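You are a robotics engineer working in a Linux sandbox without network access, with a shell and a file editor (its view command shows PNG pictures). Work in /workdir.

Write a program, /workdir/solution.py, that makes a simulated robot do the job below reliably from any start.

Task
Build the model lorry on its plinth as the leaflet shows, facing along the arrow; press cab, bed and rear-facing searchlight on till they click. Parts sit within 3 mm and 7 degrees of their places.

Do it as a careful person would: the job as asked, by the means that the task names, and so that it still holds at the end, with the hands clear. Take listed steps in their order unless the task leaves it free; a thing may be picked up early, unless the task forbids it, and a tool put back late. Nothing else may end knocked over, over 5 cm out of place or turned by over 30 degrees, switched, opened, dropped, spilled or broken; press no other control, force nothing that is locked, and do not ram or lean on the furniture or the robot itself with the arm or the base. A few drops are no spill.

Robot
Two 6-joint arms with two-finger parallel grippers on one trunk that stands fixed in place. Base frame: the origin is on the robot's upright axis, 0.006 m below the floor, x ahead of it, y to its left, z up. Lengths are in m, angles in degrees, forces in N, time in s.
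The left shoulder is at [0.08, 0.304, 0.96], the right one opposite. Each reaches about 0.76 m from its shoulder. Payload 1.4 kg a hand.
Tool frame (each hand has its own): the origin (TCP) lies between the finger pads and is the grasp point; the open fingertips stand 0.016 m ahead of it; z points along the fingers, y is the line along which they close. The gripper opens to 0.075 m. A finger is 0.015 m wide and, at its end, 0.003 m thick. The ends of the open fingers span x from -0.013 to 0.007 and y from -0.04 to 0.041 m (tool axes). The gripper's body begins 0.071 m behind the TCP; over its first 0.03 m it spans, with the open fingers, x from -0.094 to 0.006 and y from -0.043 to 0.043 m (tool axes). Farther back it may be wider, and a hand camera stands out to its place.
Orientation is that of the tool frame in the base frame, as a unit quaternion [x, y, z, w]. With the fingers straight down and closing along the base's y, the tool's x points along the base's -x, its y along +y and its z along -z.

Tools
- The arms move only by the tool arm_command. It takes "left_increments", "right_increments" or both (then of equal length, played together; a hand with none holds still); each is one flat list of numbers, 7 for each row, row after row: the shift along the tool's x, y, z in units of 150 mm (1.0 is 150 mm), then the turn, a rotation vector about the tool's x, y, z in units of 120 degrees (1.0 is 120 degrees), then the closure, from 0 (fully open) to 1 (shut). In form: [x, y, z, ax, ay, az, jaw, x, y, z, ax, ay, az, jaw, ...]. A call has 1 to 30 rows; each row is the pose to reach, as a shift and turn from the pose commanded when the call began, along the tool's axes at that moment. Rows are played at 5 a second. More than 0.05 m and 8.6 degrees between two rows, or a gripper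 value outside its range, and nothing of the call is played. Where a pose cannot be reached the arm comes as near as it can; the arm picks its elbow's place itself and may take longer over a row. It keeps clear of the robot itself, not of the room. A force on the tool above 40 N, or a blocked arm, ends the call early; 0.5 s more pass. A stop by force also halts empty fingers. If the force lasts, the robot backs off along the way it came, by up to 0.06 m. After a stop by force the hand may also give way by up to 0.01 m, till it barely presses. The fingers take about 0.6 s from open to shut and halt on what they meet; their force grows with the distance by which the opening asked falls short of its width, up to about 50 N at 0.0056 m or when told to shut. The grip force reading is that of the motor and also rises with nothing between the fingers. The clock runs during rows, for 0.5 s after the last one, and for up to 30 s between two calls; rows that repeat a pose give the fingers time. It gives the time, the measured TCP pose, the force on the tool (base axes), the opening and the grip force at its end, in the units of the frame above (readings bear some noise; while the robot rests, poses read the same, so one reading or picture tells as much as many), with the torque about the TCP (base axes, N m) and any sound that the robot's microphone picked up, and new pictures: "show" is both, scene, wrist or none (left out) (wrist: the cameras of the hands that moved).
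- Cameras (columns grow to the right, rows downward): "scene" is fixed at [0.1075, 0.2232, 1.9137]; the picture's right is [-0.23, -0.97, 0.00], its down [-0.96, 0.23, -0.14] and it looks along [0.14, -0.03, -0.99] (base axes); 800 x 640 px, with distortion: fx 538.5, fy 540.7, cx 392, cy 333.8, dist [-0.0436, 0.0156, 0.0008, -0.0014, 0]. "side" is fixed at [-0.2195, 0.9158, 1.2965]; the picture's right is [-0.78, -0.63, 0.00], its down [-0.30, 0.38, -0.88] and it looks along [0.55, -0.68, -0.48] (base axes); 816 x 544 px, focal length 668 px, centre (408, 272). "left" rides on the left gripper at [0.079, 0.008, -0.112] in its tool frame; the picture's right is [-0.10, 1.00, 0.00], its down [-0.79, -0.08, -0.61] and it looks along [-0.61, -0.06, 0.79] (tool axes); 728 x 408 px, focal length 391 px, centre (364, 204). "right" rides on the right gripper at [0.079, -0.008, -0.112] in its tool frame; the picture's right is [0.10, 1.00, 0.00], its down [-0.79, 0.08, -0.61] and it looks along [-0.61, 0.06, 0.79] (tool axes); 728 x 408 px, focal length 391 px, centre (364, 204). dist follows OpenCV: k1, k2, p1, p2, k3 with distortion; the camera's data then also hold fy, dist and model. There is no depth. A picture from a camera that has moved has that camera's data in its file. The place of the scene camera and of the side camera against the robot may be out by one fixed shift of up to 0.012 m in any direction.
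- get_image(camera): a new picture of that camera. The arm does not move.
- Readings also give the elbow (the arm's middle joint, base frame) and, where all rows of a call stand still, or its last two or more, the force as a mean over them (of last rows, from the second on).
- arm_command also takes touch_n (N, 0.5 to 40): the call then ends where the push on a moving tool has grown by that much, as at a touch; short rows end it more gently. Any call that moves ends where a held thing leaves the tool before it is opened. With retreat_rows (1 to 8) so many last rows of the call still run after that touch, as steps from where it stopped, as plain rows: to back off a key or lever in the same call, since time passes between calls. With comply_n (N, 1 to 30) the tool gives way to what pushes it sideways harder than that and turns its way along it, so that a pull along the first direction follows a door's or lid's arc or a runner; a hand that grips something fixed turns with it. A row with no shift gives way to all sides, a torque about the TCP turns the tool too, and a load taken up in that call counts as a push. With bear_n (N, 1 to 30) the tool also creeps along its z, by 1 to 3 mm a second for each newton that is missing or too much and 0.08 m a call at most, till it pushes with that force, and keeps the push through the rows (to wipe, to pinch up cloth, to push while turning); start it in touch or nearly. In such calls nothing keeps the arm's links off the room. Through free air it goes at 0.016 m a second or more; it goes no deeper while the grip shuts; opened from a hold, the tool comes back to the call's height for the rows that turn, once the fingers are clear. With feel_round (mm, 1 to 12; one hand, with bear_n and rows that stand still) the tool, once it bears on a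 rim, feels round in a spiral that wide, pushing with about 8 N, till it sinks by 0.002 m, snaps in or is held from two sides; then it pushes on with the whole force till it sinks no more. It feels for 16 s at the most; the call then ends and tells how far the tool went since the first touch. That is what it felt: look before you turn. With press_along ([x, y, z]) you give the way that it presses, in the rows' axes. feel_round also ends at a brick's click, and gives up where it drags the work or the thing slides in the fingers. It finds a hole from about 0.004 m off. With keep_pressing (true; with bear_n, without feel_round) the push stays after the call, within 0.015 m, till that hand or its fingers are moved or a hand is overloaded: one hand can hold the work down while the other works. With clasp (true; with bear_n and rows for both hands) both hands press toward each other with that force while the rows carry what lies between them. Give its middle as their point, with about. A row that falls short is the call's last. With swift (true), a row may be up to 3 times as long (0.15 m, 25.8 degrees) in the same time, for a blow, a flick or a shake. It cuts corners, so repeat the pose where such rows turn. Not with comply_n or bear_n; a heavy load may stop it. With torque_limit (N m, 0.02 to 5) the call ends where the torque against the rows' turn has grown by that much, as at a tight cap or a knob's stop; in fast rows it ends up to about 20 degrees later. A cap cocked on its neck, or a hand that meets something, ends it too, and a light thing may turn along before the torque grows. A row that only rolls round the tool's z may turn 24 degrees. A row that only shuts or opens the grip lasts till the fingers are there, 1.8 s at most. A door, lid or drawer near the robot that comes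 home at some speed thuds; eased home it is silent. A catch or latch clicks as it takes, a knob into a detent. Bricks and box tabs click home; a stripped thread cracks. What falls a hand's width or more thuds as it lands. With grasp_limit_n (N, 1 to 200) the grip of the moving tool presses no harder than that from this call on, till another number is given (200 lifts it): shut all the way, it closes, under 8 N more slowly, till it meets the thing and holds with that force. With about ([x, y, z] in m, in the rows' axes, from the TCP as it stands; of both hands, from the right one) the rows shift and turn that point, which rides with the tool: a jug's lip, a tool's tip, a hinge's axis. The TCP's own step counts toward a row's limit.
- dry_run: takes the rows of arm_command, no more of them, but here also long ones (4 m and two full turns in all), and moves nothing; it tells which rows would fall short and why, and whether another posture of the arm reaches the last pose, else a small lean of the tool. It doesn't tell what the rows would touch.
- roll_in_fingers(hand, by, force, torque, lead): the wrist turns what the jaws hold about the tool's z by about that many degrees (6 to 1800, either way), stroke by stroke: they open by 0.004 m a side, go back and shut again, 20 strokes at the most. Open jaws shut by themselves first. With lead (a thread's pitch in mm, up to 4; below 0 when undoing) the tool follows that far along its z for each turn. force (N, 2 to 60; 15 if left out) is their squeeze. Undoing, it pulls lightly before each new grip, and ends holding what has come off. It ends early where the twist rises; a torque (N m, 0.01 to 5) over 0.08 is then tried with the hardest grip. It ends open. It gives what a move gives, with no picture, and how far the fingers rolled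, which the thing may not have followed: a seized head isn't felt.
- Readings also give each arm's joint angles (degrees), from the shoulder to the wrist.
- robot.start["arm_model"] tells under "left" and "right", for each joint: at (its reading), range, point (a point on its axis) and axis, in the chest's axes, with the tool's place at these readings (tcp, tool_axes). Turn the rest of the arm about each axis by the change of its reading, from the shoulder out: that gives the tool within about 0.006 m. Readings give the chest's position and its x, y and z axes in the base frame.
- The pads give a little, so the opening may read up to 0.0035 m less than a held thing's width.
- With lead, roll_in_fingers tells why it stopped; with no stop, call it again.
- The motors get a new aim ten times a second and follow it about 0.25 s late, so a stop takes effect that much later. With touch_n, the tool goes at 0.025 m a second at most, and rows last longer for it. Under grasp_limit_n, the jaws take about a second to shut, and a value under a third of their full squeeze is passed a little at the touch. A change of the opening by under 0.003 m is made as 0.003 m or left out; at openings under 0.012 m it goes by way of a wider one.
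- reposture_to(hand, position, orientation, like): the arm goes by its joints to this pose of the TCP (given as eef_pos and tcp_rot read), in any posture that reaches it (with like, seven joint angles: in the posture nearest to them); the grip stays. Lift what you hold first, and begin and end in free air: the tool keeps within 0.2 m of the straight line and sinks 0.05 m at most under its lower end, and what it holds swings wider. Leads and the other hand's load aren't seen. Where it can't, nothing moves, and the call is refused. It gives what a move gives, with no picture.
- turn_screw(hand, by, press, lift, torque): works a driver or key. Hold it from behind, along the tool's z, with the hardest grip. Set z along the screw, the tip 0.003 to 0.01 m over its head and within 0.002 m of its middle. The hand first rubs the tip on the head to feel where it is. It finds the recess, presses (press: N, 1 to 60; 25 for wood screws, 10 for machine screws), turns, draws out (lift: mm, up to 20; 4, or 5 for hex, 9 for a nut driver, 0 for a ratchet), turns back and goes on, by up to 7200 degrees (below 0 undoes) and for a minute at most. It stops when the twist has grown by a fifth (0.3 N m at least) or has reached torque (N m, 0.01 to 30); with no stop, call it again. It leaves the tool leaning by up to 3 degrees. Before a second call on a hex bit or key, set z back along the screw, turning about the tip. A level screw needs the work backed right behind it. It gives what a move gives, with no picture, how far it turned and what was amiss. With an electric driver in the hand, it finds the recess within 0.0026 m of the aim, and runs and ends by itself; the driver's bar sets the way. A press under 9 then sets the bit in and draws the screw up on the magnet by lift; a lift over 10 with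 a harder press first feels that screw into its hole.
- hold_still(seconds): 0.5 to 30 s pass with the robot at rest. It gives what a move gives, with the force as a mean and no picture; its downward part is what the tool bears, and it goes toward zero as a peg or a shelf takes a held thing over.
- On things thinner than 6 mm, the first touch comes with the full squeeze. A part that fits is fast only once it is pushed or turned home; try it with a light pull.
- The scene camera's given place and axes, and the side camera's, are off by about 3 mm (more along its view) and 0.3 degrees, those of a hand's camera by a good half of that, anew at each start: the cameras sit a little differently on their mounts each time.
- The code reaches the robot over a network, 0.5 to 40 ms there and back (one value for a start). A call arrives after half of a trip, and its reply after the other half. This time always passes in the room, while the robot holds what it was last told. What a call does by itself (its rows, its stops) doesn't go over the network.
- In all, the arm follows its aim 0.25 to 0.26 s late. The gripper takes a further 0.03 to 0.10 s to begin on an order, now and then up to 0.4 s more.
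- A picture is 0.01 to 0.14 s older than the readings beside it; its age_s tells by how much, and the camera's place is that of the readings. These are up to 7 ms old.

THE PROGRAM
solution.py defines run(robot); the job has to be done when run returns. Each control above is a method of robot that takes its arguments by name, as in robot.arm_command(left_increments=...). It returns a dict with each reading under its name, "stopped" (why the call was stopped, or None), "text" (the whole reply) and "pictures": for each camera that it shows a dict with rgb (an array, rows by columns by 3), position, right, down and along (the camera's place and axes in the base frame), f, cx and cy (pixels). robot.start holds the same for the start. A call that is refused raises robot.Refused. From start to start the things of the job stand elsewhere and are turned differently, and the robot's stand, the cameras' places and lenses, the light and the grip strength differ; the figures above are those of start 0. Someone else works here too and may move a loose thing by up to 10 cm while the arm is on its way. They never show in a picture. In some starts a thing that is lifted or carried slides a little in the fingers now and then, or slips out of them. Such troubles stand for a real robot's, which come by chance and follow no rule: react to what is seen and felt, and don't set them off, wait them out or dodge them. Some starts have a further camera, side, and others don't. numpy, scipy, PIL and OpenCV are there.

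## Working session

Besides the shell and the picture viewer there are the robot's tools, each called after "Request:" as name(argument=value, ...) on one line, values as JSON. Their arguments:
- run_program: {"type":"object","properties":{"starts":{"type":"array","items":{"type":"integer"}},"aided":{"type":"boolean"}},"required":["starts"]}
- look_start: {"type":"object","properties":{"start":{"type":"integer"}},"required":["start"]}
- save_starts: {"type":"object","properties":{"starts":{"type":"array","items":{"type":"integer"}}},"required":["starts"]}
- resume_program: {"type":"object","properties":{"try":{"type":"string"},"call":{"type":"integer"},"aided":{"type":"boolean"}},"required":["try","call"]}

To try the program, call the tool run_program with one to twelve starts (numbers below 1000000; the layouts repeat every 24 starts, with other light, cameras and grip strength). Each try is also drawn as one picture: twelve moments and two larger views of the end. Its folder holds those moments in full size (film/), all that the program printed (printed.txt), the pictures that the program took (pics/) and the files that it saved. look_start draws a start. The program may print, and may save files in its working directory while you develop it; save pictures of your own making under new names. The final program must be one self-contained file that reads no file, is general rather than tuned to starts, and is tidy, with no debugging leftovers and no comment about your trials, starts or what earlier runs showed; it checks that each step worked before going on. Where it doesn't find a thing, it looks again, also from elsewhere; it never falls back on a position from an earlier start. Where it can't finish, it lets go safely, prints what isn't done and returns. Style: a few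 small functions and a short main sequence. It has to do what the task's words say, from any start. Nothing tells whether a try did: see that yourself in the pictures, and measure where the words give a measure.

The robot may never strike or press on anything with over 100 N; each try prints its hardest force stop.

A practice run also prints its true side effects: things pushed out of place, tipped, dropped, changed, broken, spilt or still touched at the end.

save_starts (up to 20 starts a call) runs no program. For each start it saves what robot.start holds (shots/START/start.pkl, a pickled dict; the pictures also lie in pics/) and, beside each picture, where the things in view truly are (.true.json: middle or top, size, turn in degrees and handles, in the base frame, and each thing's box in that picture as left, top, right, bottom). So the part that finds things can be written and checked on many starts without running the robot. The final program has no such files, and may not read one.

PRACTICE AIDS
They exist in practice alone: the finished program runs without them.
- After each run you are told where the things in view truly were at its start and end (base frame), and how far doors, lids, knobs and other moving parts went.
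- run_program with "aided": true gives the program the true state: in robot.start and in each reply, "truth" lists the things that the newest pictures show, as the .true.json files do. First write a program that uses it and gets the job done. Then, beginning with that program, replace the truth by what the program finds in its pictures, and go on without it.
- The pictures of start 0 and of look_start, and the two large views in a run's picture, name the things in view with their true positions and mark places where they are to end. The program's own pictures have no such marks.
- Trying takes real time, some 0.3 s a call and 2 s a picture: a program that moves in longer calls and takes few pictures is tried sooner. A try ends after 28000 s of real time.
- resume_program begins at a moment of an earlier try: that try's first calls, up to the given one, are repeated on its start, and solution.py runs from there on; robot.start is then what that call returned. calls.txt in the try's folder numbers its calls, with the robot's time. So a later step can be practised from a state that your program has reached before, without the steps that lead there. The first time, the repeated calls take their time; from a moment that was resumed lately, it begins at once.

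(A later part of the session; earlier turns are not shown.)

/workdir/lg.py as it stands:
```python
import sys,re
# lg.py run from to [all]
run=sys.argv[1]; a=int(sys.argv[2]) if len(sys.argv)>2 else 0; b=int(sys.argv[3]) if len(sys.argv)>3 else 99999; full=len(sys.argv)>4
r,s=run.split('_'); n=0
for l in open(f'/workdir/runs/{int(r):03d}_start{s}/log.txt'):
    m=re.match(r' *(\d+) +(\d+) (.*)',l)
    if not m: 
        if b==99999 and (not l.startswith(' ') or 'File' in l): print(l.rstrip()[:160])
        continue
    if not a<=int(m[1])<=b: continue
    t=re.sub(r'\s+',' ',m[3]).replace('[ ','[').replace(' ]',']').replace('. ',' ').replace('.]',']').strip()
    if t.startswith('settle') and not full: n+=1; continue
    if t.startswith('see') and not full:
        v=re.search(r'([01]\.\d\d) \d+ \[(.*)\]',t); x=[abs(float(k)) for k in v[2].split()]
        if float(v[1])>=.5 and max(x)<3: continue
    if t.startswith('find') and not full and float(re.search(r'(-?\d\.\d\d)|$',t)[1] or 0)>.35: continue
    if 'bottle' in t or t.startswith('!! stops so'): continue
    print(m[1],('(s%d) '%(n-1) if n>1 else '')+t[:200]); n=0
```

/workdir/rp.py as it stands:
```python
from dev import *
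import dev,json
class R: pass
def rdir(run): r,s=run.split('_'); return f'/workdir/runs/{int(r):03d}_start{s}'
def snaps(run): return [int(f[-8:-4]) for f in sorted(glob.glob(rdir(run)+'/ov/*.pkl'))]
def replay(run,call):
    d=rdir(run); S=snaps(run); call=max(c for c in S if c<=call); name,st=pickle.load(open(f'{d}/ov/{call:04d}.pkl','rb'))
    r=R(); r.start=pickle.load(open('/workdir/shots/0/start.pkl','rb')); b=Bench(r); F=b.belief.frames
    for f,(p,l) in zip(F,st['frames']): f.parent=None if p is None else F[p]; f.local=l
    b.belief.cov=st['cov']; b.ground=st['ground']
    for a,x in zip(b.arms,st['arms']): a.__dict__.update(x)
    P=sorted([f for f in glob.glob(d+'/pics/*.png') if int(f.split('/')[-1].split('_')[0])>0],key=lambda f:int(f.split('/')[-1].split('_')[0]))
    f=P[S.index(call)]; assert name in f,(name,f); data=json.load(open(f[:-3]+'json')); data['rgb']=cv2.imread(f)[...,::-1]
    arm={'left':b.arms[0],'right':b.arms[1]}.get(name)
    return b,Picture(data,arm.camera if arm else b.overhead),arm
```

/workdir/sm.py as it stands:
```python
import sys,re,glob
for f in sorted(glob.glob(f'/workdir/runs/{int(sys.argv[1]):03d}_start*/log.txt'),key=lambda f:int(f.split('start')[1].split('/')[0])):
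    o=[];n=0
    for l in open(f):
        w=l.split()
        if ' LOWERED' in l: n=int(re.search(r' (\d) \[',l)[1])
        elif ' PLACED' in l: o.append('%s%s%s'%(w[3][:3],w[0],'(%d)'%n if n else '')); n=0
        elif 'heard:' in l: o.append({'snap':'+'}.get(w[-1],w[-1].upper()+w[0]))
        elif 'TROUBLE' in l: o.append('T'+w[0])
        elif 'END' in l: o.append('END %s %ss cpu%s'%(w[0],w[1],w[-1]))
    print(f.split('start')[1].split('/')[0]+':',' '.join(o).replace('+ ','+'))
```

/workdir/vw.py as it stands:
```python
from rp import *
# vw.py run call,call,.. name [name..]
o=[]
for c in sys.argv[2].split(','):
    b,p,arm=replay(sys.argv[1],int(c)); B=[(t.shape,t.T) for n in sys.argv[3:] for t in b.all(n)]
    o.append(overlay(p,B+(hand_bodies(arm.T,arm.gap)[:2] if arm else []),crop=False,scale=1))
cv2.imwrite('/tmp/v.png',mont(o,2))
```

Request:
run_program(starts=[5001,4008])

```text
start 5001: the program ran to its end; ended at 2070 s after 1941 calls; force stops 0; side effects: none; picture: runs/051_start5001/film.png
truly, at the start (base frame, m): wheel axle middle [0.583, 0.246, 0.763], turned -160.0 degrees; wheel axle middle [0.391, 0.049, 0.763], turned -171.0 degrees; wheel axle middle [0.674, 0.378, 0.763], turned 7.0 degrees; lorry chassis middle [0.411, 0.404, 0.76], turned -92.0 degrees; model radiator middle [0.398, -0.055, 0.762], turned -119.0 degrees; lorry bonnet middle [0.301, -0.044, 0.76], turned -39.0 degrees; spare wheel middle [0.643, 0.09, 0.749], turned 30.0 degrees; side board middle [0.547, -0.321, 0.764], turned -71.0 degrees; side board middle [0.581, -0.309, 0.764], turned -71.0 degrees; tail board middle [0.615, -0.298, 0.764], turned -71.0 degrees; lorry cab middle [0.359, -0.372, 0.766], turned -82.0 degrees; lorry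 bed middle [0.346, -0.176, 0.767], turned 86.0 degrees; searchlight middle [0.494, -0.203, 0.76], turned -15.0 degrees; slotted block middle [0.581, -0.309, 0.751], turned -71.0 degrees
truly, at the end (base frame, m): wheel axle middle [0.505, -0.103, 0.778], turned -101.0 degrees; wheel axle middle [0.537, 0.058, 0.777], turned -101.0 degrees; wheel axle middle [0.515, -0.056, 0.777], turned 79.0 degrees; lorry chassis middle [0.524, -0.012, 0.789], turned -101.0 degrees; model radiator middle [0.544, 0.088, 0.817], turned -100.0 degrees; lorry bonnet middle [0.538, 0.056, 0.815], turned -101.0 degrees; spare wheel middle [0.508, -0.095, 0.821], turned 0.0 degrees; side board middle [0.473, -0.066, 0.828], turned 79.0 degrees; side board middle [0.551, -0.082, 0.828], turned 79.0 degrees; tail board middle [0.5, -0.129, 0.828], turned -11.0 degrees; lorry cab middle [0.528, 0.011, 0.83], turned -101.0 degrees; lorry bed middle [0.511, -0.077, 0.823], turned -101.0 degrees; searchlight middle [0.516, -0.055, 0.859], turned -101.0 degrees
Setback: the spare wheel is not where it was
Setback: the bonnet is not where it was
Setback: the searchlight does not go in
The lorry is built.

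start 4008: the program ran to its end; ended at 1610 s after 1362 calls; force stops 0; side effects: none; picture: runs/051_start4008/film.png
truly, at the start (base frame, m): wheel axle middle [0.264, 0.182, 0.766], turned 6.0 degrees; wheel axle middle [0.452, 0.456, 0.766], turned 127.0 degrees; wheel axle middle [0.452, 0.626, 0.766], turned 0.0 degrees; lorry chassis middle [0.252, 0.461, 0.763], turned -75.0 degrees; model radiator middle [0.577, 0.029, 0.765], turned 88.0 degrees; lorry bonnet middle [0.455, -0.31, 0.763], turned 100.0 degrees; spare wheel middle [0.113, 0.498, 0.752], turned -135.0 degrees; side board middle [0.532, -0.09, 0.767], turned -100.0 degrees; side board middle [0.568, -0.097, 0.767], turned -100.0 degrees; tail board middle [0.603, -0.103, 0.767], turned -100.0 degrees; lorry cab middle [0.363, -0.183, 0.769], turned 162.0 degrees; lorry bed middle [0.358, 0.019, 0.771], turned 142.0 degrees; searchlight middle [0.545, -0.25, 0.763], turned -56.0 degrees; slotted block middle [0.568, -0.097, 0.754], turned -100.0 degrees; leaflet middle [0.689, 0.324, 0.878], turned -75.0 degrees
truly, at the end (base frame, m): wheel axle middle [0.396, 0.278, 0.78], turned 104.0 degrees; wheel axle middle [0.436, 0.119, 0.78], turned 104.0 degrees; wheel axle middle [0.424, 0.165, 0.78], turned -76.0 degrees; lorry chassis middle [0.413, 0.208, 0.792], turned -76.0 degrees; model radiator middle [0.388, 0.307, 0.82], turned -76.0 degrees; lorry bonnet middle [0.396, 0.275, 0.818], turned -76.0 degrees; spare wheel middle [0.433, 0.126, 0.823], turned 31.0 degrees; side board middle [0.467, 0.157, 0.83], turned -76.0 degrees; side board middle [0.39, 0.137, 0.83], turned -76.0 degrees; tail board middle [0.442, 0.092, 0.83], turned -166.0 degrees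; lorry cab middle [0.407, 0.231, 0.833], turned -76.0 degrees; lorry bed middle [0.429, 0.145, 0.825], turned -76.0 degrees; searchlight middle [0.424, 0.166, 0.862], turned -77.0 degrees
Setback: the searchlight is not where it was
Setback: the searchlight is not where it was
Setback: the searchlight is not where it was
The lorry is built.
```

```bash
cd /workdir && python3 sm.py 51; ls runs/051_start5001; grep -n "PLAN\|TROUBLE" runs/051_start5001/log.txt | cut -c1-170; sed -n '1000,1003p' runs/051_start5001/calls.txt; du -sh runs/051_start5001/*
```

```text
4008: axl88 axl132 axl182 cha234 bon318 rad371 +cab424 +bed485 spa536 sid611 sid666 tai716 T731 T744 T762 +sea817 END 823 1308s cpu155
5001: T62 axl130 axl180 axl230 cha319 T338 bon397 rad463 +cab521 +bed639 spa703 sid773 sid827 tai878 T1057 +sea1129 END 1152 1900s cpu186
calls.txt
data.pkl
film
film.png
log.txt
ov
pics
printed.txt
solution.py
49:  62  118 TROUBLE the spare wheel is not where it was
58:  92  165 PLAN axle 5.3 [('l', 12, 20)]
106: 141  219 PLAN axle 8.1 [('l', 12, 31)]
154: 192  283 PLAN axle 12.6 [('l', 13.8, 20)]
202: 240  343 PLAN chassis 14.5 [('l', 50, 0), ('r', 50, 30)]
225: 272  374 PLAN chassis 6.1 [('r', 50, 30)]
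284: 332  449 PLAN bonnet 5.3 [('l', 47, 22)]
286: 338  458 TROUBLE the bonnet is not where it was
293: 355  481 PLAN bonnet 5.6 [('l', 47, 22)]
349: 410  550 PLAN radiator 13.7 [('r', 42.2, 45)]
415: 474  632 PLAN cab 9.1 [('r', 59, 60)]
472: 533  717 PLAN bed 14.3 [('r', 24, 0), ('r', 24, 15)]
494: 565  751 PLAN bed 6.3 [('r', 24, 15)]
583: 652  860 PLAN spare wheel 15.8 [('l', 42, 44)]
652: 725  978 PLAN side board 9.2 [('r', 5, 30)]
717: 785 1060 PLAN side board 7.1 [('r', 5, 10)]
774: 839 1136 PLAN tail board 15.6 [('r', 5, 30)]
826: 890 1207 PLAN searchlight 13.9 [('r', 42, 75)]
1135:1057 1706 TROUBLE the searchlight does not go in
1165:1088 1778 PLAN searchlight 11.1 [('r', 42, 60)]
1000 1107.0 s dry_run
1001 1108.1 s arm_command
1002 1108.1 s dry_run
1003 1109.2 s arm_command
44K	runs/051_start5001/calls.txt
356K	runs/051_start5001/data.pkl
2.7M	runs/051_start5001/film
1.3M	runs/051_start5001/film.png
80K	runs/051_start5001/log.txt
107M	runs/051_start5001/ov
164M	runs/051_start5001/pics
4.0K	runs/051_start5001/printed.txt
120K	runs/051_start5001/solution.py
```

```bash
cd /workdir && python3 lg.py 51_5001 565 640 | cut -c1-190; echo; python3 lg.py 51_5001 890 1130 | cut -c1-150 | head -150
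```

```text
565 PLAN bed 6.3 [('r', 24, 15)]
575 (s4) gripped 23.2 24 [0.1 0.4 -0.2 0.5 0.1 0]
583 see r chassis 0.00 0 [0 0 0 0 0 0]
592 (s4) see r chassis 0.49 28 [-0.3 0.5 0.7 0.1 -0 0]
599 (s5) see r chassis 0.13 20 [0.1 -0.1 -0.2 -0 0 -0]
620 (s18) see r chassis 0.49 28 [-0.1 0.2 0.4 0.1 -0 0]
625 (s4) hover [0.6 -1.1 12.5 -0.5 -0.9 -0.1]
626 sunk [-0.8 0.3 6 0 -0.3 -0]
627 shaken [-0.9 0.7 0.9 0.4 -0.1 -0.3]
628 see r chassis 0.16 13 [-0 0 0.1 0 -0 0]
629 LOWERED bed 0 [-0.8 0.6 1 0.4 -0.1 -0.3]
630 pressed 8.29 [-0.3 -0.4 -0.5 -0.1 0 -0.1] [-1.4, -0.4, 7.0]
631 pressed 12.57 [-0.2 -0.5 -0.4 -0.1 -0 -0.1] [-2.4, -0.4, 10.2]
632 !! heard: snap
632 pressed 16.86 [0.2 -0.7 -2 -0.2 -0.2 -0.1] [-2.9, -1.4, 14.7]
639 PLACED bed [[True, True], [True, True]] lorry [-0.9 1.6 0.3] [-0.4 0.3 -0.6 0.1 0.1 -0.3]

890 find r searchlight 0.31 0.11 0.10 [488.1 -174.1 752.3] [-1 0 0.1]
890 doubted
890 see r searchlight 0.57 455 [4.3 0.8 -0.1 1.9 -0.8 -4.6]
890 PLAN searchlight 13.9 [('r', 42, 75)]
893 doubted
893 see r searchlight 0.55 499 [1.3 -0.5 1.4 3.2 -0.5 -3.5]
895 (s1) doubted
895 see r searchlight 0.57 518 [-0.5 3.2 1 0.6 0.2 0.1]
898 (s1) see r searchlight 0.44 554 [-0 -1.1 1.5 -0 -0.1 0.1]
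901 (s1) gripped 41.8 42 [-0.6 -0.1 -1 -0.1 -0.4 -0]
903 see r searchlight 0.23 563 [-0.1 0 -0 0.1 -0 0]
903 HELD searchlight 0.22 0.2 [-2 0.3 3.9 0.2 1.4 -1.5]
909 see r searchlight 0.16 791 [-0.1 -0.7 1.2 -0.6 0.1 0]
909 HELD searchlight 0.13 0.04 [-10.8 -0.4 -21.3 2 85.3 0.4]
910 see l searchlight 0.23 262 [-1.9 -0.5 -0.9 0.5 -0.2 -0]
910 HELD searchlight 0.32 0.3 [6.3 -3.1 -2.5 1.5 1 0.5]
912 see r searchlight 0.11 500 [-0 -0.1 0.3 0.1 -0 -0]
912 HELD searchlight 0.08 0.02 [-14 -0.5 -39 -0.3 70.8 -0.4]
913 see l searchlight 0.27 256 [-0.6 -1.1 0.3 0.6 -0.1 -0]
913 HELD searchlight 0.32 0.3 [1.7 0 -2.6 0.4 1.1 -0.1]
917 (s3) see r searchlight 0.10 410 [-0.1 -0.4 0.6 0 -0 -0]
917 HELD searchlight 0.06 0.02 [-24.1 -0.5 -27.9 0.3 68.7 0.4]
918 see l searchlight 0.25 261 [-0.2 -1 0.4 0 0 -0]
918 HELD searchlight 0.31 0.3 [-1.5 0.5 -2.1 0.2 1.4 -0.3]
920 (s1) see r searchlight 0.10 394 [-0 -0.3 0.5 0 -0 -0]
920 HELD searchlight 0.07 0.02 [-24.3 0.1 -28.5 1 69.7 1.4]
921 see l searchlight 0.24 265 [-0.1 -0.5 0.2 -0.1 0 -0]
921 HELD searchlight 0.31 0.31 [-0.7 -0.6 -2.2 1 1.9 -0.1]
921 hover [0.4 -0.4 11.5 -0.4 -0.6 0.5]
922 sunk [0.1 0.3 8.6 -0.1 -0.5 0.5]
923 shaken [2.3 0.2 7.7 -0.1 -1.2 1.2]
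924 bore [3.2 -0.5 8.2 -1.3 -1.6 1.2]
925 see r searchlight 0.26 165 [0.1 0.5 -0.8 -0.2 0 -0]
925 HELD searchlight 0.07 0.03 [-30.1 0.2 -26.6 1.5 73.6 1.1]
926 see l searchlight 0.23 267 [-0.1 -0.7 0.3 -0.2 0.1 -0]
926 HELD searchlight 0.31 0.3 [5.8 1.4 3.1 1.8 -2.2 1.3]
926 LOWERED searchlight 0 [2.1 0.1 7.8 -1.3 -1.7 1.1]
928 see r searchlight 0.12 629 [0 -0.3 0.3 -0.4 0.1 0]
928 HELD searchlight 0.08 0.03 [-1.3 0 -47.4 0.5 67.2 0.9]
929 see l searchlight 0.25 266 [0.1 0 0.1 0.5 -0.1 -0]
929 HELD searchlight 0.31 0.32 [3.3 -1 1.3 1.1 -3.1 0.7]
933 (s3) see r searchlight 0.10 391 [-0 -0.3 0.4 -0.2 0 0]
933 HELD searchlight 0.08 0.02 [-27.8 -0.5 -23.3 0.6 67.2 0.8]
934 see l searchlight 0.23 258 [-0.1 -0.5 0.2 -0 0 -0]
934 HELD searchlight 0.31 0.31 [-0 -0.4 -2.1 0.4 1.3 -0.5]
936 (s1) see r searchlight 0.11 410 [-0 -0.3 0.6 0 0 0]
936 HELD searchlight 0.08 0.02 [-26.4 -0.1 -25.1 -0.2 68.2 0.1]
937 see l searchlight 0.25 261 [-0 -0.5 0.4 0.3 -0 -0]
937 HELD searchlight 0.31 0.3 [0.5 -0.8 -2.7 0.8 2 -0]
937 hover [0.5 -0.4 10.9 0.5 -0 0.3]
938 sunk [0.3 0.3 8.4 0.8 0.1 0.3]
939 shaken [2.1 0.2 7.7 0.5 -0.6 1]
940 bore [2.6 -0.6 8.1 -1.2 -1.4 1]
941 see r searchlight 0.24 175 [0.1 0.4 -0.7 -0.2 0.1 -0]
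941 HELD searchlight 0.08 0.03 [-48.9 0.2 33.7 0.1 -75.9 1]
941 doubted
942 see l searchlight 0.29 260 [-0.1 -0.7 0.5 0.2 -0.1 -0.1]
942 HELD searchlight 0.3 0.3 [0.5 -1.3 -2.1 0.8 3.1 -0.3]
942 LOWERED searchlight 1 [0.2 0.3 7.8 -0.9 -1.5 0.4]
943 pressed 6.56 [0.1 -0.1 -0.4 -0.1 0 -0.1] [1.8, -0.9, 6.9]
944 pressed 9.12 [0.3 -0 0.1 -0 -0.1 -0.1] [-0.5, -1.1, 9.2]
945 pressed 11.68 [0.3 -0 0.1 -0 -0 -0.1] [-0.5, -1.1, 12.2]
946 pressed 14.24 [-0.3 -0.1 -0.2 -0 0.1 -0] [-0.3, -1.1, 14.0]
947 pressed 16.8 [-0.5 -0.1 -0.5 -0.1 0.2 -0] [-2.4, -0.8, 17.9]
948 pressed 19.36 [-1.2 -0.3 -1.3 -0.1 0.3 -0] [-2.4, -0.4, 18.5]
949 pressed 21.93 [-2.2 -0.4 -1.9 -0.1 0.5 0] [-0.3, 0.0, 21.8]
952 see r searchlight 0.23 177 [0.2 0.4 -0.6 -0.1 0 -0]
952 HELD searchlight 0.08 0.03 [-46.6 -0.3 35.8 -0.8 -71.4 1.1]
952 see r bed 0.46 364 [-0.9 0.4 -0.6 -0 0.2 -0.1]
953 see l searchlight 0.25 252 [0 -0.9 0.5 0.2 0 -0.1]
953 HELD searchlight 0.3 0.29 [-2.7 -0 -0.7 2.3 -0.5 -0.3]
953 UNCLICKED [0.2 0.8 7.6 -0.8 -1.6 0.7]
955 see r searchlight 0.14 572 [0 -0.2 0.5 0.4 -0.1 0]
955 HELD searchlight 0.09 0.03 [-11.3 0.6 -29.8 -1.1 54.6 -0.3]
956 see l searchlight 0.25 257 [0.1 0.2 0.1 0.8 -0.2 -0]
956 HELD searchlight 0.33 0.31 [-0 -0.3 -1 1.6 0.1 -0]
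960 (s3) see r searchlight 0.10 398 [0 0 0.1 0.2 -0 -0]
960 HELD searchlight 0.08 0.03 [-26.4 0.2 -20.8 -0.1 58.6 -0.9]
961 see l searchlight 0.27 252 [-0.1 -0.7 0.4 0.4 -0.1 -0]
961 HELD searchlight 0.31 0.3 [-3.9 0.4 -0.4 0.1 -0.1 -0.6]
961 hover [0.4 0 12.1 -0.1 -0.1 0.5]
962 sunk [0.1 0.5 8.1 0.1 0 0.5]
963 shaken [2.2 0.5 7.9 -0.2 -0.8 1.1]
964 see r searchlight 0.19 217 [0.1 0.5 -0.7 -0 0 -0]
964 HELD searchlight 0.08 0.03 [-47.8 0.4 33.5 -0.2 -74.8 1.4]
965 see l searchlight 0.25 251 [0 -1 0.6 -0.6 0.2 -0.1]
965 HELD searchlight 0.3 0.3 [0.3 -0.4 -2.1 0.6 1.6 1.9]
965 LOWERED searchlight 2 [1 0.5 7.9 -0.2 -0.8 1.3]
966 pressed 6.68 [0.9 -0.1 0.6 -0.1 -0.2 -0.1] [0.8, 0.5, 6.7]
967 pressed 9.36 [1.2 -0 0.8 -0 -0.3 -0.1] [-1.4, -1.0, 9.0]
968 pressed 12.04 [0.9 -0.1 0.3 -0 -0.3 -0.1] [-1.6, -0.2, 11.9]
969 pressed 14.71 [0.5 -0.1 0.1 -0.1 -0.1 -0.1] [-0.7, -1.3, 14.9]
970 pressed 17.39 [0.4 -0.2 0.2 -0.1 -0.2 -0.1] [-1.2, -1.1, 17.3]
971 pressed 20.07 [-1.4 -0.6 -1.7 -0.2 0.2 -0.2] [-0.2, -1.1, 20.2]
972 pressed 22.75 [-1.4 -0.5 -1.8 -0.1 0.2 -0.1] [-0.4, -0.5, 23.3]
975 see r searchlight 0.21 216 [0.1 0.6 -0.8 0.3 -0.1 -0]
975 HELD searchlight 0.07 0.03 [-47.5 0.4 33.7 -0.2 -75.5 1.3]
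976 see l searchlight 0.25 251 [0.1 -0.5 0.5 0.7 -0 -0]
976 HELD searchlight 0.3 0.29 [-5.8 1.2 -1.1 0.8 0.3 -0.5]
976 UNCLICKED [1 0.5 7.7 -0.4 -0.9 1.4]
978 see r searchlight 0.13 506 [-0.1 -0.5 1 0 -0 -0]
978 HELD searchlight 0.09 0.03 [-14.1 -0.2 -38.9 2.5 67.2 1.8]
979 see l searchlight 0.24 252 [-0.2 -0.9 0.3 -0.5 0.1 -0]
979 HELD searchlight 0.3 0.3 [0.7 0.6 -1.5 -0.5 0.7 0.3]
982 (s2) see r searchlight 0.11 413 [-0.1 -0.4 0.8 0.1 -0 -0]
982 HELD searchlight 0.09 0.03 [-29.4 0.4 -15.4 -1.6 58.2 0.4]
983 see l searchlight 0.24 247 [-0.1 -0.6 0.3 0.1 0 -0]
983 HELD searchlight 0.32 0.3 [6.1 1.1 5 1.8 -4 1.2]
983 hover [0.4 -1.8 12.6 -0.5 -0.2 0.1]
984 sunk [0 -0.5 7.9 0 -0 0.2]
985 shaken [2 0.7 7.7 0.1 -0.7 1.1]
986 bore [2.4 -0.1 8 -1 -1.4 0.8]
987 see r searchlight 0.24 186 [0.2 0.9 -0.9 0.8 -0.2 -0]
987 HELD searchlight 0.07 0.03 [-41.4 0.4 33.8 -1.4 -67 1.7]
988 see l searchlight 0.23 257 [-0.2 -0.7 0.1 -0.9 0.1 -0]
988 HELD searchlight 0.31 0.31 [3.8 1.4 3.3 2 -3.5 1.6]
988 LOWERED searchlight 3 [1.3 0.5 7.9 -1 -1.4 0.7]
990 see r searchlight 0.14 583 [0 -0.4 0.1 -0.8 0.1 -0]
990 HELD searchlight 0.08 0.03 [-1.4 0 -47 0.6 66.7 -0.5]
991 see l searchlight 0.23 257 [0 -0.4 0.3 0.4 -0.1 -0]
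991 HELD searchlight 0.32 0.31 [2.6 -1.2 -0.9 0.7 -0 0.5]
998 (s6) see r searchlight 0.13 375 [0.1 0.4 -0.6 -0.1 0 -0]
998 HELD searchlight 0.08 0.02 [-31.1 -0.4 -22 0.1 68.6 -0.1]
999 see l searchlight 0.26 254 [-0.1 -0.7 0.4 0.5 -0.1 -0]
999 HELD searchlight 0.31 0.3 [-3.1 0.4 0.6 0.8 -1 0.4]
1001 (s1) see r searchlight 0.11 378 [0 0 -0.2 -0.2 0 -0]
1001 HELD searchlight 0.08 0.02 [-31.8 -0.6 -21 0 67.9 -1]
1002 see l searchlight 0.24 255 [-0.1 -0.7 0.5 0.5 -0.1 -0]
1002 HELD searchlight 0.31 0.29 [-2.2 -0 -1.1 1.6 0.1 -1.2]
1002 hover [1.5 -0.4 11.1 -0.2 -0.4 0.7]
1003 sunk [1.2 0.3 7.8 0.1 -0.2 0.7]
1004 shaken [2.9 1.7 7.6 0.3 -0.9 1.5]
1005 bore [3.2 1 7.6 -1 -1.6 1.2]
1006 bore [3.1 0.9 7.9 -0.3 -1.1 1.3]
1007 see r searchlight 0.26 174 [0.2 1.1 -1.2 0.9 -0.2 -0]
1007 HELD searchlight 0.08 0.03 [-46.8 -0 33.1 -0.3 -73.9 2.3]
1007 doubted
1008 see l searchlight 0.26 253 [0.1 -1 0.7 -0.8 0.2 -0.1]
1008 HELD searchlight 0.31 0.29 [3.5 1.5 3.9 2.3 -1.8 1.5]
1008 LOWERED searchlight 4 [0.6 0.2 7.5 -0 -1.1 0.4]
1009 pressed 6.63 [0.1 -0.1 -0.5 -0.1 0 -0.1] [-1.9, -0.5, 6.7]
1010 pressed 9.26 [0.4 -0 0.1 -0.1 -0.1 -0.1] [-0.5, -0.5, 9.1]
1011 pressed 11.9 [0.5 -0.4 0.3 -0 -0 -0.1] [-1.5, 0.3, 12.5]
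1012 pressed 14.53 [-0 -0.5 -0.3 -0.1 0.2 -0.1] [-1.3, 0.2, 13.6]
1013 pressed 17.16 [0 -0.4 -0.2 -0.1 0.1 -0] [0.6, 0.4, 16.8]
1014 pressed 19.79 [-1.6 -0.8 -1.9 -0.1 0.2 -0.1] [0.0, -0.1, 20.1]
1015 pressed 22.42 [-1.5 -0.7 -1.5 -0.1 0.1 -0] [-0.2, -0.4, 22.4]
1018 see r searchlight 0.15 216 [0.1 0.3 0.1 1 -0.2 -0]
1018 HELD searchlight 0.06 0.03 [-26.8 -0.3 -25.7 0.6 68.9 0.4]
1018 doubted
```

```bash
cd /workdir && grep -n "searchlight" runs/051_start5001/log.txt | head -12 | cut -c1-170; python3 lg.py 51_5001 1056 1130 | cut -c1-150 | head -40; python3 lg.py 51_5001 320 360 all | grep -v settle | cut -c1-150; python3 vw.py 51_5001 890,898,903,910 searchlight
```

```text
27:   5   26   find s searchlight 0.26 0.26 0.13 [ 483.1 -172.2  752.1] [-1.   0.   0.1]
28:   5   26   find s searchlight 0.07 0.05 0.05 [306.  351.9 751.5] [-1.   0.   0.1]
52:  82  149   find r searchlight 0.29 0.15 0.11 [ 495.8 -175.6  752.9] [-1.  -0.   0.1]
53:  82  151   find r searchlight 0.29 0.24 0.22 [ 495.8 -175.6  752.9] [-1.  -0.   0.1]
55:  82  151   see r searchlight 0.59 391 [ 3.1  1.7 -1.1  3.7  0.2 -0.3]
823: 890 1206   find r searchlight 0.31 0.11 0.10 [ 488.1 -174.1  752.3] [-1.   0.   0.1]
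825: 890 1207   see r searchlight 0.57 455 [ 4.3  0.8 -0.1  1.9 -0.8 -4.6]
826: 890 1207 PLAN searchlight 13.9 [('r', 42, 75)]
828: 893 1211   see r searchlight 0.55 499 [ 1.3 -0.5  1.4  3.2 -0.5 -3.5]
832: 895 1212   see r searchlight 0.57 518 [-0.5  3.2  1.   0.6  0.2  0.1]
835: 898 1214   see r searchlight 0.44 554 [-0.  -1.1  1.5 -0.  -0.1  0.1]
839: 903 1219   see r searchlight 0.23 563 [-0.1  0.  -0.   0.1 -0.   0. ]
1056 see r searchlight 0.25 176 [0.2 1.1 -1.2 1 -0.2 -0]
1056 HELD searchlight 0.07 0.03 [-32.6 -0.1 20.9 -0.8 -72.7 -0.8]
1057 see l searchlight 0.26 256 [-0.1 -1.2 0.4 -1.4 0.3 -0.1]
1057 HELD searchlight 0.31 0.29 [2.9 -1.1 -0.2 1 0.3 1]
1057 UNCLICKED [0.9 0 8.7 -0.3 -1.9 0.2]
1057 TROUBLE the searchlight does not go in
1064 see r searchlight 0.18 572 [0.7 -0.4 0.6 0.1 0.2 0]
1064 HELD searchlight 0.21 0.2 [-0.5 -0 -0.1 -0.1 -2.5 -1.4]
1066 see r searchlight 0.16 578 [0.5 -0.3 0.1 -0.3 -0.6 0]
1066 HELD searchlight 0.17 0.16 [-2.7 -0.4 6.2 -0 -3.2 -0.8]
1068 (s1) see r searchlight 0.13 575 [0.1 -0.1 -0.2 -0.1 -0.3 -0]
1068 HELD searchlight 0.19 0.15 [-4.3 0.8 -31.3 -0.6 88.2 0.3]
1068 hover [0.7 -0.1 3.4 -0.3 -0.3 -0]
1072 sunk [0.9 0 2.6 -0.2 0.9 0]
1073 shaken [1.3 0.7 1.1 0 1.5 -0]
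1074 see r searchlight 0.15 571 [0.5 -0.3 0.3 0 0 0]
1074 HELD searchlight 0.15 0.15 [-1 -0.5 0.4 -0.5 0.1 1.1]
1074 LOWERED searchlight 0 [1.3 0.7 1.1 0 1.5 -0]
1082 see l radiator 0.32 22 [0.1 -0 0 0 0 -0]
1082 see l tail board 0.00 0 [0 0 0 0 0 0]
1088 PLAN searchlight 11.1 [('r', 42, 60)]
1098 (s4) gripped 41.0 42 [0 -0.2 0.4 -0.1 -0.5 -0]
1113 (s3) hover [0.7 -0.3 11.2 0.1 -0.5 0.6]
1114 sunk [0.7 0.4 8.5 0.4 -0.4 0.6]
1115 shaken [2.8 2.3 7.3 1 -1 1.2]
1116 bore [1.9 0.4 5.2 0.1 -1 0.3]
1117 bore [1.7 -0.3 4.7 -0 -0.7 0.7]
1119 LOWERED searchlight 0 [1 -0 4.4 0.1 -1 0.6]
1120 pressed 7.31 [0 -0.1 -0.3 -0.1 0 -0.1] [-3.0, -0.3, 6.6]
1121 pressed 10.62 [0.1 0.1 0.3 0 -0 0] [-1.2, -0.2, 9.7]
1122 !! heard: snap
1122 pressed 13.93 [-0.8 -1.6 -3.6 -0.6 0.4 -0.4] [-2.1, -0.4, 11.9]
1129 PLACED searchlight [[True, True], [True, True]] lorry [0.9 -1.5 0.1] [-0.1 0.3 0.6 0.6 0.8 0.2]
332 find r bonnet 0.64 0.64 0.34 [302.5 -43.6 742] [-0 -0 1]
332 see r bonnet 0.91 649 [0 0 0.1 0.2 -0.1 0]
332 PLAN bonnet 5.3 [('l', 47, 22)]
338 see l bonnet 0.01 919 [-0 -0 0 0 0 0]
338 TROUBLE the bonnet is not where it was
349 see r plinth 0.79 830 [0.9 -1.6 0.8 -0.1 -0.1 -0.1]
349 see r chassis 0.75 664 [-0 -0.1 0.1 0 0 -0.1]
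352 gone bonnet -0.19
352 find s bonnet 0.61 0.61 0.31 [349.4 18.3 741.5] [-0 0 1]
355 find l bonnet 0.63 0.63 0.48 [349.7 18.5 741.1] [0 -0 1]
355 see l bonnet 0.93 648 [0.1 0.1 -0.2 0.1 -0 0.1]
355 PLAN bonnet 5.6 [('l', 47, 22)]
357 see l bonnet 0.90 909 [-0.1 0 0.1 -0.1 0.1 -0]
358 see l bonnet 0.92 913 [-0 -0 0 -0.1 0.1 -0]
```

View /tmp/v.png

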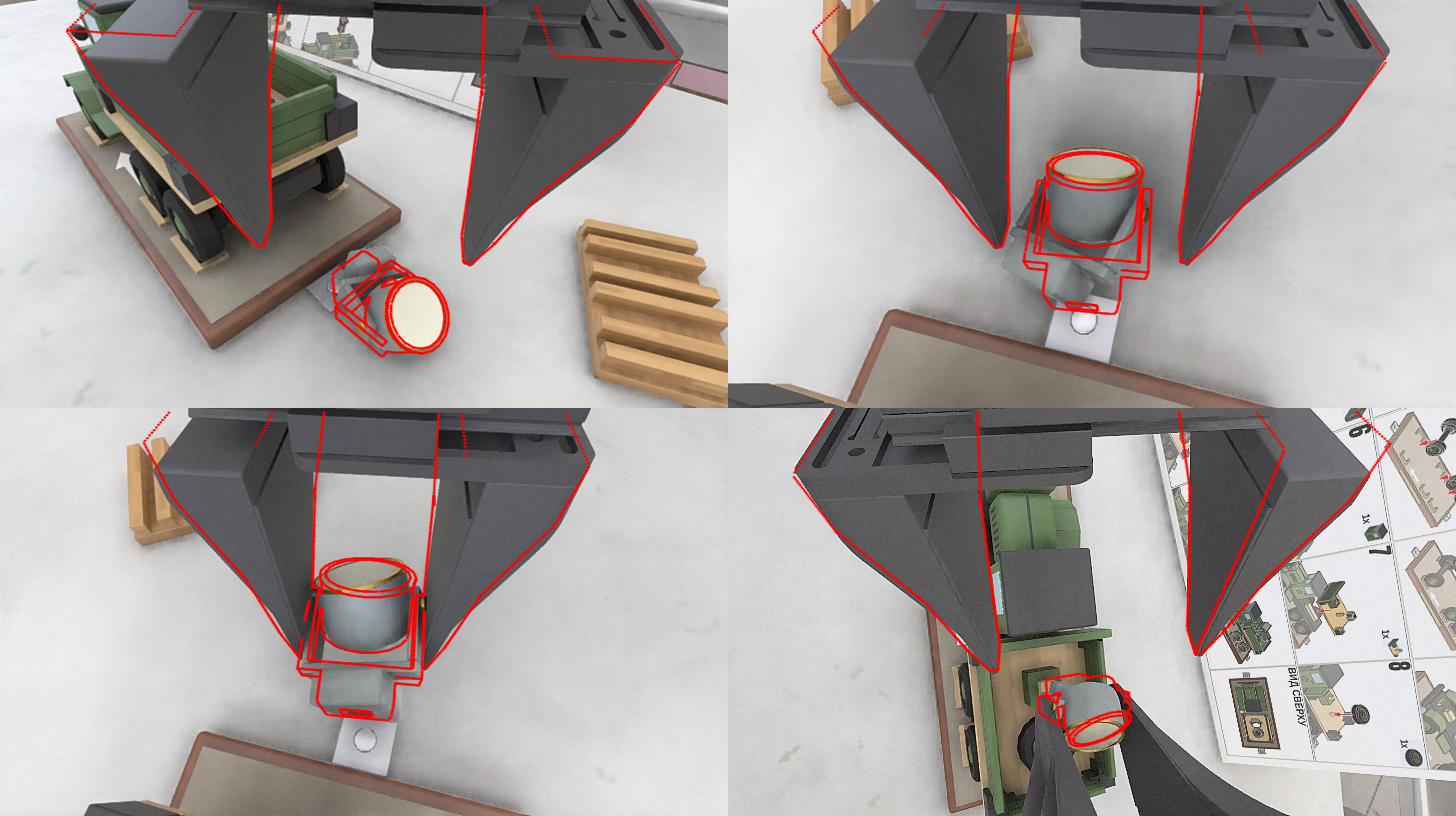

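```bash
cd /workdir && cat src/c_vision.py; sed -n 135,155p src/b_parts.py
```

```text
# ---------------------------------------------------------------- seeing

class Picture:
    """An image with the table scaled to white, and the pose T of its camera."""

    def __init__(self, data, frame=None):
        axes = np.array([data["right"], data["down"], data["along"]]).T
        self.given, self.frame = pose(Rotation.from_matrix(axes).as_matrix(), 1000 * np.array(data["position"])), frame
        self.f = np.array([data["f"], data.get("fy", data["f"])])
        self.centre = np.array([data["cx"], data["cy"]]) - 0.5
        self.dist = np.array(data.get("dist", np.zeros(5)), float)
        rgb = np.asarray(data["rgb"], np.float32)
        few = cv2.blur(rgb, (5, 5))[::6, ::6].reshape(-1, 3)
        pale = few[few.min(1) >= 0.86 * few.max(1)]
        pale = pale[np.argsort(pale.sum(1))] if len(pale) > 100 else few[np.argsort(few.sum(1))]
        pale = pale[pale.sum(1) >= 0.75 * pale[int(0.93 * len(pale))].sum()]
        self.rgb = rgb / np.maximum(np.median(pale, 0), 1)

    @property
    def T(self):
        return self.frame.T if self.frame else self.given

    @property
    def eye(self):
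        return self.T[:3, 3]

    def taken_from(self, T):
        """The same camera at another pose."""
        other = copy.copy(self)
        other.given, other.frame = T, None
        return other

    def distort(self, p):
        k1, k2, p1, p2, k3 = self.dist
        x, y, r2 = p[..., 0], p[..., 1], (p * p).sum(-1)
        gain = 1 + r2 * (k1 + r2 * (k2 + r2 * k3))
        return np.stack([x * gain + 2 * p1 * x * y + p2 * (r2 + 2 * x * x),
                         y * gain + 2 * p2 * x * y + p1 * (r2 + 2 * y * y)], -1)

    def project(self, points):
        p = apply(inv(self.T), points)
        p = p[..., :2] / np.maximum(p[..., 2:], 1)
        return (self.distort(p) if self.dist.any() else p) * self.f + self.centre

    def rays(self, pixels):
        p = seen = (np.asarray(pixels, float) - self.centre) / self.f
        for _ in range(4 * self.dist.any()):
            p = p + seen - self.distort(p)
        rays = np.concatenate([p, np.ones_like(p[..., :1])], -1) @ self.T[:3, :3].T
        return rays / norm(rays, axis=-1, keepdims=True)

    def inside(self, pixels, margin=4):
        return ((pixels > margin) & (pixels < np.array(self.rgb.shape[1::-1]) - 1 - margin)).all(-1)

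    def sample(self, pixels):
        return cv2.remap(self.rgb, pixels.astype(np.float32), None, cv2.INTER_CUBIC, borderMode=cv2.BORDER_REPLICATE)


def tone(rgb):
    """Brightness and two hues, scaled so that one material varies by about 1 in each."""
    r, g, b = np.moveaxis(np.log(np.maximum(rgb, 0) + 0.1), -1, 0)
    return np.stack([(r + g + b) / 0.9, (r - g) / 0.09, (r + g - 2 * b) / 0.28], -1).astype(np.float32)


def likeness(a, b):
    d = (a - b) ** 2
    return 16 / (4 + d[..., 0] + d[..., 1] + d[..., 2]) ** 2


class Search:
    """Matches the colours of a thing against a picture in which the other bodies are known, leaving out the leaflet's print."""

    def __init__(self, picture, members, others):
        self.picture, self.members, self.others = picture, members, others
        self.size = members[0][0].hull.radius
        self.step, self.yaws = self.spacing()
        height, width = picture.rgb.shape[:2]
        grid = np.stack(np.meshgrid(np.arange(1.5, width, 4), np.arange(1.5, height, 4)), -1)
        depth, colour, which = cast(others, picture.eye, picture.rays(grid).reshape(-1, 3))
        depth[np.isin(which, [k for k, (shape, _) in enumerate(others) if shape is LEAFLET.shape])] = 0
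        known = np.c_[tone(colour), np.minimum(depth, 1e4)].reshape(*grid.shape[:2], 4).astype(np.float32)
        known = cv2.resize(known, (width, height), interpolation=cv2.INTER_NEAREST)
        tones = tone(cv2.blur(picture.rgb, (3, 3)))
        self.layers = tones, likeness(tones, known[..., :3]), known[..., 3].copy()

    def spacing(self):
        """The distance between the places to try, and the turns to try at each."""
        return max(5, self.size / 14), np.linspace(0, 360, int(max(18, self.size / 4)), endpoint=False)

    def sight(self, points):
        """Column, row and distance of points."""
        return np.r_[self.picture.project(points).T, [norm(points - self.picture.eye, axis=1)]]

    def at(self, sights):
        """The tones seen there, how well the known bodies explain them, and whether the view is free."""
        u, v, distance = sights.astype(np.float32)
        seen, explained, depth = (cv2.remap(layer, u, v, cv2.INTER_NEAREST) for layer in self.layers)
        return seen, explained, depth > distance

    def pattern(self, T, count):
        """Points on the thing and on a rim around it, its tones there, and weights that are negative on the rim."""
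        bodies, eye = [(shape, T @ local) for shape, local in self.members], self.picture.eye
        corners = np.concatenate([apply(B, shape.hull.points) for shape, B in bodies]) - eye
        ahead = corners.mean(0) / norm(corners.mean(0))
        flat = corners / (corners @ ahead)[:, None] - ahead
        axes = np.linalg.svd(flat - flat.mean(0), full_matrices=False)[2][:2]
        low, high = (flat @ axes.T).min(0), (flat @ axes.T).max(0)
        step = np.sqrt(np.prod(high - low) / count)
        rim = max(1.5, 0.14 * np.sqrt(count))
        grid = np.stack(np.meshgrid(*[np.arange(a - rim * step, b + rim * step, step) for a, b in zip(low, high)]), -1)
        grid += np.random.default_rng(0).uniform(-0.35, 0.35, grid.shape) * step
        rays = (ahead + grid @ axes).reshape(-1, 3)
        rays /= norm(rays, axis=1)[:, None]
        depth, colour, which = cast(bodies, eye, rays)
        away, nearest = distance_transform_edt(which.reshape(grid.shape[:2]) < 0, return_indices=True)
        keep = away.ravel() <= rim
        nearest, on = np.ravel_multi_index(tuple(nearest), away.shape).ravel()[keep], which[keep] >= 0
        tones = tone(colour[nearest])
        contrast = 1.05 - likeness(tones, tone(TABLE))
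        return eye + rays[keep] * depth[nearest, None], tones, np.where(on, 0.6 / contrast[on].sum(), -0.4 / contrast[~on].sum())

    def sights(self, points, T, steps):
        points = np.r_[points, T[None, :3, 3]]
        here = self.sight(points)
        slide = np.stack([self.sight(points + axis) - here for axis in (X, Y, Z)], -1)
        motion = np.dstack([slide, np.cross(points - T[:3, 3], slide), here[..., None]])
        motion = (motion[:, :-1] - motion[:, -1:]).transpose(0, 2, 1)
        return np.c_[steps, np.ones(len(steps))] @ motion + self.sight(T[:3, 3] + steps[:, :3])[..., None]

    def scores(self, pattern, T, steps):
        """How well the pattern matches after each step; about 0 for no match, 1 at best."""
        points, tones, weights = pattern
        seen, explained, visible = self.at(self.sights(points, T, steps))
        return ((likeness(seen, tones) - explained) * visible) @ weights

    def polish(self, T, doubt=lying(2, 4)):
        fit = Fit(self.picture, self.members, T, doubt, self.others)
        return fit.T, (0.4 + 0.6 * fit.score) * self.scores(self.pattern(fit.T, 900), fit.T, np.zeros((1, 6)))[0]

    def climb(self, T, cov, tries=500):
        """The best pose within the uncertainty, and its score."""
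        pattern, random = self.pattern(T, 260), np.random.default_rng(0)
        root = np.linalg.cholesky(cov + 1e-10 * np.eye(6)).T
        best = np.zeros((1, 6))
        for width in (1.2, 0.5, 0.25, 0.1):
            trials = np.r_[best, best[random.integers(len(best), size=tries)] + width * random.normal(size=(tries, 6))]
            scores = self.scores(pattern, T, trials @ root)
            order = np.argsort(0.002 * (trials ** 2).sum(1) - scores)
            best = trials[order[:8]]
        return nudged(T, best[0] @ root), scores[order[0]]

    def sweep(self, rest, spots, count):
        """The likeliest poses of a thing that lies as `rest` on one of the spots, turned any way."""
        tile = 0.45 * norm(spots.mean(0) - self.picture.eye)
        tiles = np.unique(((spots - spots.mean(0)) / tile).round(), axis=0, return_inverse=True)[1].ravel()
        found = []
        for some, yaw in itertools.product((spots[tiles == k] for k in range(tiles.max() + 1)), self.yaws):
            T = shift(*some.mean(0)) @ turn(Z, yaw) @ rest
            scores = self.scores(self.pattern(T, max(70, self.size)), T, np.c_[some - some.mean(0), 0 * some])
            found += [(scores[k], yaw, some[k]) for k in np.argsort(-scores)[:12] if scores[k] > 0.05]
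        kept = []
        for _, yaw, spot in sorted(found, key=lambda f: -f[0]):
            same_place = [abs((yaw - a + 180) % 360 - 180) for a, s in kept if norm(spot - s) < self.size]
            if len(same_place) < 5 and min(same_place, default=180) > 50:
                kept.append((yaw, spot))
            if len(kept) == count:
                break
        return [shift(*spot) @ turn(Z, yaw) @ rest for yaw, spot in kept]


class LeafletSearch(Search):
    """Matches the leaflet by how dark its print is in each square of the page."""

    def spacing(self):
        return 10, range(-60, 61, 3)

    def pattern(self, T, _):
        ink = np.array([list(row) for row in LEAFLET_INK.split()], float)
        squares = [(286.4 - 21.2 * row, 199.5 - 21 * column, 0) for row, column in np.ndindex(ink.shape)]
        return apply(T, squares), (ink - ink.mean()).ravel()

    def scores(self, pattern, T, steps):
        points, ink = pattern
        seen, _, visible = self.at(self.sights(points, T, steps))
        light = seen[..., 0] * visible
        light -= visible * (light.sum(1) / (visible.sum(1) + 1e-3))[:, None]
        return -light @ ink / (norm(light, axis=1) + 2) / norm(ink)

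    def polish(self, T):
        T, score = self.climb(T, lying(4, 2), 100)
        return T, score ** 2


def outline(picture, bodies, others, most=700):
    """Points on the bodies' visible edges, the normals in the picture and the colours on either side."""
    edges = []
    for shape, T in bodies:
        front = shape.sides @ np.r_[apply(inv(T), picture.eye), 1] > 0
        sharp = (shape.sides[:, 0, :3] * shape.sides[:, 1, :3]).sum(1) < 0.5
        edges.append(apply(T, shape.edges[(front[:, 0] != front[:, 1]) | (front[:, 0] & sharp)]))
    edges = np.concatenate(edges)
    ends = edges - picture.eye
    ends /= norm(ends, axis=2, keepdims=True)
    run = np.r_[0, np.cumsum(norm(ends[:, 1] - ends[:, 0], axis=1) * picture.f[0] + 1e-9)]
    at = np.interp(np.arange(0.5, run[-1], max(1.5, run[-1] / most / 3)), run, np.arange(len(run)))
    along = np.diff(edges[at.astype(int)], axis=1)[:, 0]
    points = edges[at.astype(int), 0] + along * (at % 1)[:, None]
    pixels = picture.project(points)
    keep = picture.inside(pixels)
    reach = norm(points[keep] - picture.eye, axis=1)
    keep[keep] = cast(bodies + others, picture.eye, (points[keep] - picture.eye) / reach[:, None])[0] > reach - 0.4
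    points, pixels, along = points[keep], pixels[keep], along[keep]
    tangent = picture.project(points + 0.1 * along / norm(along, axis=1)[:, None]) - pixels
    normal = tangent[:, ::-1] * (1, -1) / (norm(tangent, axis=1)[:, None] + 1e-12)
    beside = np.concatenate([pixels - 1.2 * normal, pixels + 1.2 * normal])
    colours = cast(bodies + others, picture.eye, picture.rays(beside))[1].reshape(2, -1, 3)
    keep = norm(tone(colours[0]) - tone(colours[1]), axis=1) > 0.7
    return points[keep], normal[keep], colours[:, keep]


def edge_scores(picture, pixels, normal, colours, reach):
    """How well each place along the normals matches the expected edge, and the exact offsets of the peaks."""
    steps = np.arange(-reach - 2, reach + 3)
    line = pixels[:, None] + steps[:, None] * normal[:, None]
    aside = (normal[:, ::-1] * (1, -1))[:, None]
    seen = sum(picture.sample(line + k * aside) for k in (-1, 0, 1)) / 3
    colours = colours * np.clip(np.median(seen.mean((1, 2)) / colours.mean((0, 2))), 0.55, 1.1)
    change = colours[1] - colours[0]
    size = norm(change, axis=1)[:, None]
    slope = np.einsum("nkc,nc->nk", seen[:, 2:] - seen[:, :-2], change / size)
    a, b, c = slope[:, :-2], slope[:, 1:-1], slope[:, 2:]
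    tones = tone(seen)
    match = [0.15 + 0.85 * likeness(t, tone(k)[:, None]) for t, k in zip((tones[:, :-4], tones[:, 4:]), colours)]
    score = np.clip((b - 0.015) / (0.35 * size + 0.03), 0, 1) * match[0] * match[1] * ((b >= a) & (b > c))
    return score, steps[2:-2] + np.clip((c - a) / np.maximum(2 * (2 * b - a - c), 1e-6), -0.5, 0.5)


class Edges:
    """The edges of rigidly joined (shape, pose in T) members that a camera sees, and how a step of T moves them."""

    def __init__(self, picture, members, T, others, most=700):
        self.points, self.normal, self.colours = outline(picture, [(s, T @ local) for s, local in members], list(others), most)
        self.pixels = picture.project(self.points)
        slide = np.stack([((picture.project(self.points + 0.1 * axis) - self.pixels) * self.normal).sum(1) * 10 for axis in (X, Y, Z)], 1)
        self.motion = np.c_[slide, np.cross(self.points - T[:3, 3], slide)]
        self.worth = np.clip((norm(tone(self.colours[0]) - tone(self.colours[1]), axis=1) - 0.7) / 2, 0.1, 1)


class Fit:
    """Refines the pose T of members from their edges in a picture; the score is the share of them that it finds."""
    TRIALS = np.random.default_rng(1).normal(size=(1500, 6)) * np.linspace(0, 1.6, 1500)[:, None] ** 0.5

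    def __init__(self, picture, members, guess, cov, others):
        self.T, self.cov, self.score, self.count = guess, cov, 0.0, 0
        self.info, self.prior = np.zeros((6, 6)), np.linalg.inv(cov)
        for _ in range(4):
            edges = Edges(picture, members, self.T, others)
            J, strayed = edges.motion, between(guess, self.T)
            if len(J) < 12:
                self.score = 0.0
                return
            reach = int(np.clip(4 * np.sqrt(np.percentile(((J @ cov) * J).sum(1), 90)) + 2, 3, 45))
            score, offset = edge_scores(picture, edges.pixels, edges.normal, edges.colours, reach)
            some = slice(None, None, len(J) // 250 + 1)
            step = self.explore(J[some], score[some], edges.worth[some], strayed) if reach > 4 else np.zeros(6)
            step = self.descend(J, score, offset, edges.worth, step, strayed)
            if np.mean((J @ step) ** 2) < 0.64:
                break

    def explore(self, J, score, worth, strayed):
        """The best of many trial steps, each drawn toward the edges near it."""
        reach, rows, prior = score.shape[1] // 2 + 8, np.arange(len(J)), 0.001 * self.prior
        score = np.pad(np.minimum(2 * score, 1), ((0, 0), (8, 8))).astype(np.float32)
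        places, squares = np.arange(-reach, reach + 1, dtype=np.float32), (J[:, :, None] * J[:, None]).reshape(-1, 36)

        def index(steps):
            return rows, np.clip(np.rint(steps @ J.T).astype(int) + reach, 0, 2 * reach)

        def ranked(steps):
            return steps[np.argsort((((steps + strayed) @ prior) * (steps + strayed)).sum(1) - votes[index(steps)].sum(1))]

        best, settled = np.zeros(6), 0
        for widest in (max(reach / 5 - 1.5, 1.5), 1.5):
            steps = best + self.TRIALS @ np.linalg.cholesky(np.linalg.inv(self.prior + settled)).T
            for width in np.geomspace(widest, 1, 4):
                kernel, spring = np.exp(-0.5 * ((places - places[:, None]) / width) ** 2), 2 * width ** 2 * prior
                votes = score @ kernel + 1e-6
                votes, target = np.minimum(votes, 1) * worth[:, None] / worth.sum(), (score * places) @ kernel / votes
                steps = ranked(steps)[:40]
                for _ in range(2):
                    at = index(steps)
                    pull = (votes[at] * target[at]) @ J - spring @ strayed
                    steps = np.linalg.solve((votes[at] @ squares).reshape(-1, 6, 6) + spring, pull[..., None])[..., 0]
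            best = ranked(np.r_[steps, [best]])[0]
            settled = 2 * (votes[index(best)] @ squares).reshape(6, 6)
        return best

    def descend(self, J, score, offset, worth, step, strayed):
        rows = np.arange(len(J))
        for width in np.geomspace(1.6, 0.8, 6):
            miss = offset - (J @ step)[:, None]
            vote = score / (1 + (miss / width) ** 2) ** 2
            best = vote.argmax(1)
            weight = vote[rows, best] * min(1, 100 / len(J))
            self.info = (J.T * weight) @ J
            self.cov = np.linalg.inv(self.info + self.prior)
            step = self.cov @ ((J.T * weight) @ offset[rows, best] - self.prior @ strayed)
        self.T, self.count = nudged(self.T, step), worth.sum()
        self.score = np.average(np.minimum(3 * (score / (1 + (miss / 1.2) ** 4)).max(1), 1), weights=worth)
        return step


    grips += pinches((length / 2 - 12, 0, 0), Z, 28, -0.7, 2, [s * lean for s in (1, -1) for lean in (66, 74, 106, 114)])
    grips += pinches((0, 0, 9), X, length, 4, 3, range(-60, 61, 10))[::2] if length < WIDEST else []
    half = tenon(both(length / 2), both(2.5), (0, 14), 1.5, GREEN).points
    return Kind(name, [Solid([*half, *-half], GREEN)], (Y, Z), [*HALF_TURN, turn(X, 180), turn(Y, 180)], grips)


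def searchlight():
    drum = shift(0, 0, 38.3) @ turn(Y, -50.5)
    solids = [rounded(both(12.05), both(12.05), (0, 12.3), 1.8, GREY), box(both(4.7), both(21), (12.3, 15.5), GREY),
              lathe([(16.6, -8.7), (16.6, 13.3)], GREY, drum), lathe([(17.15, 12.8), (17.15, 13.8)], BRASS, drum),
              lathe([(15.15, 13.3), (15.15, 13.85)], CREAM, drum), box(both(5.1), both(5.1), (-0.1, 0), IRON)]
    solids += [box(both(4.7), (s * 18, s * 21), (15.5, 43.2), GREY) for s in (1, -1)]
    grips = pinches((0, 0, 29), Y, 42, 10) + pinches((0, 0, 6), X, 24, 4, 2) + pinches((0, 0, 36), Y, 42, 1.5, 5)
    ups = (-1, 0, 0.13), Z, (1, 0, 0.29), (1, 0, -0.82), *[(x, s, 0.15) for x in (0, 1.1) for s in (1, -1)]
    return Kind("searchlight", solids, ups, grips=grips)


def block():
    ribs = [box(both(30), (y + s * 3.45, y + s * 10.8), (8, 17.3), OAK) for y in (-36, 0, 36) for s in (1, -1)]
    grips = pinches((0, 0, 11), X, 60, 6)
    for y in both(45.5):
```

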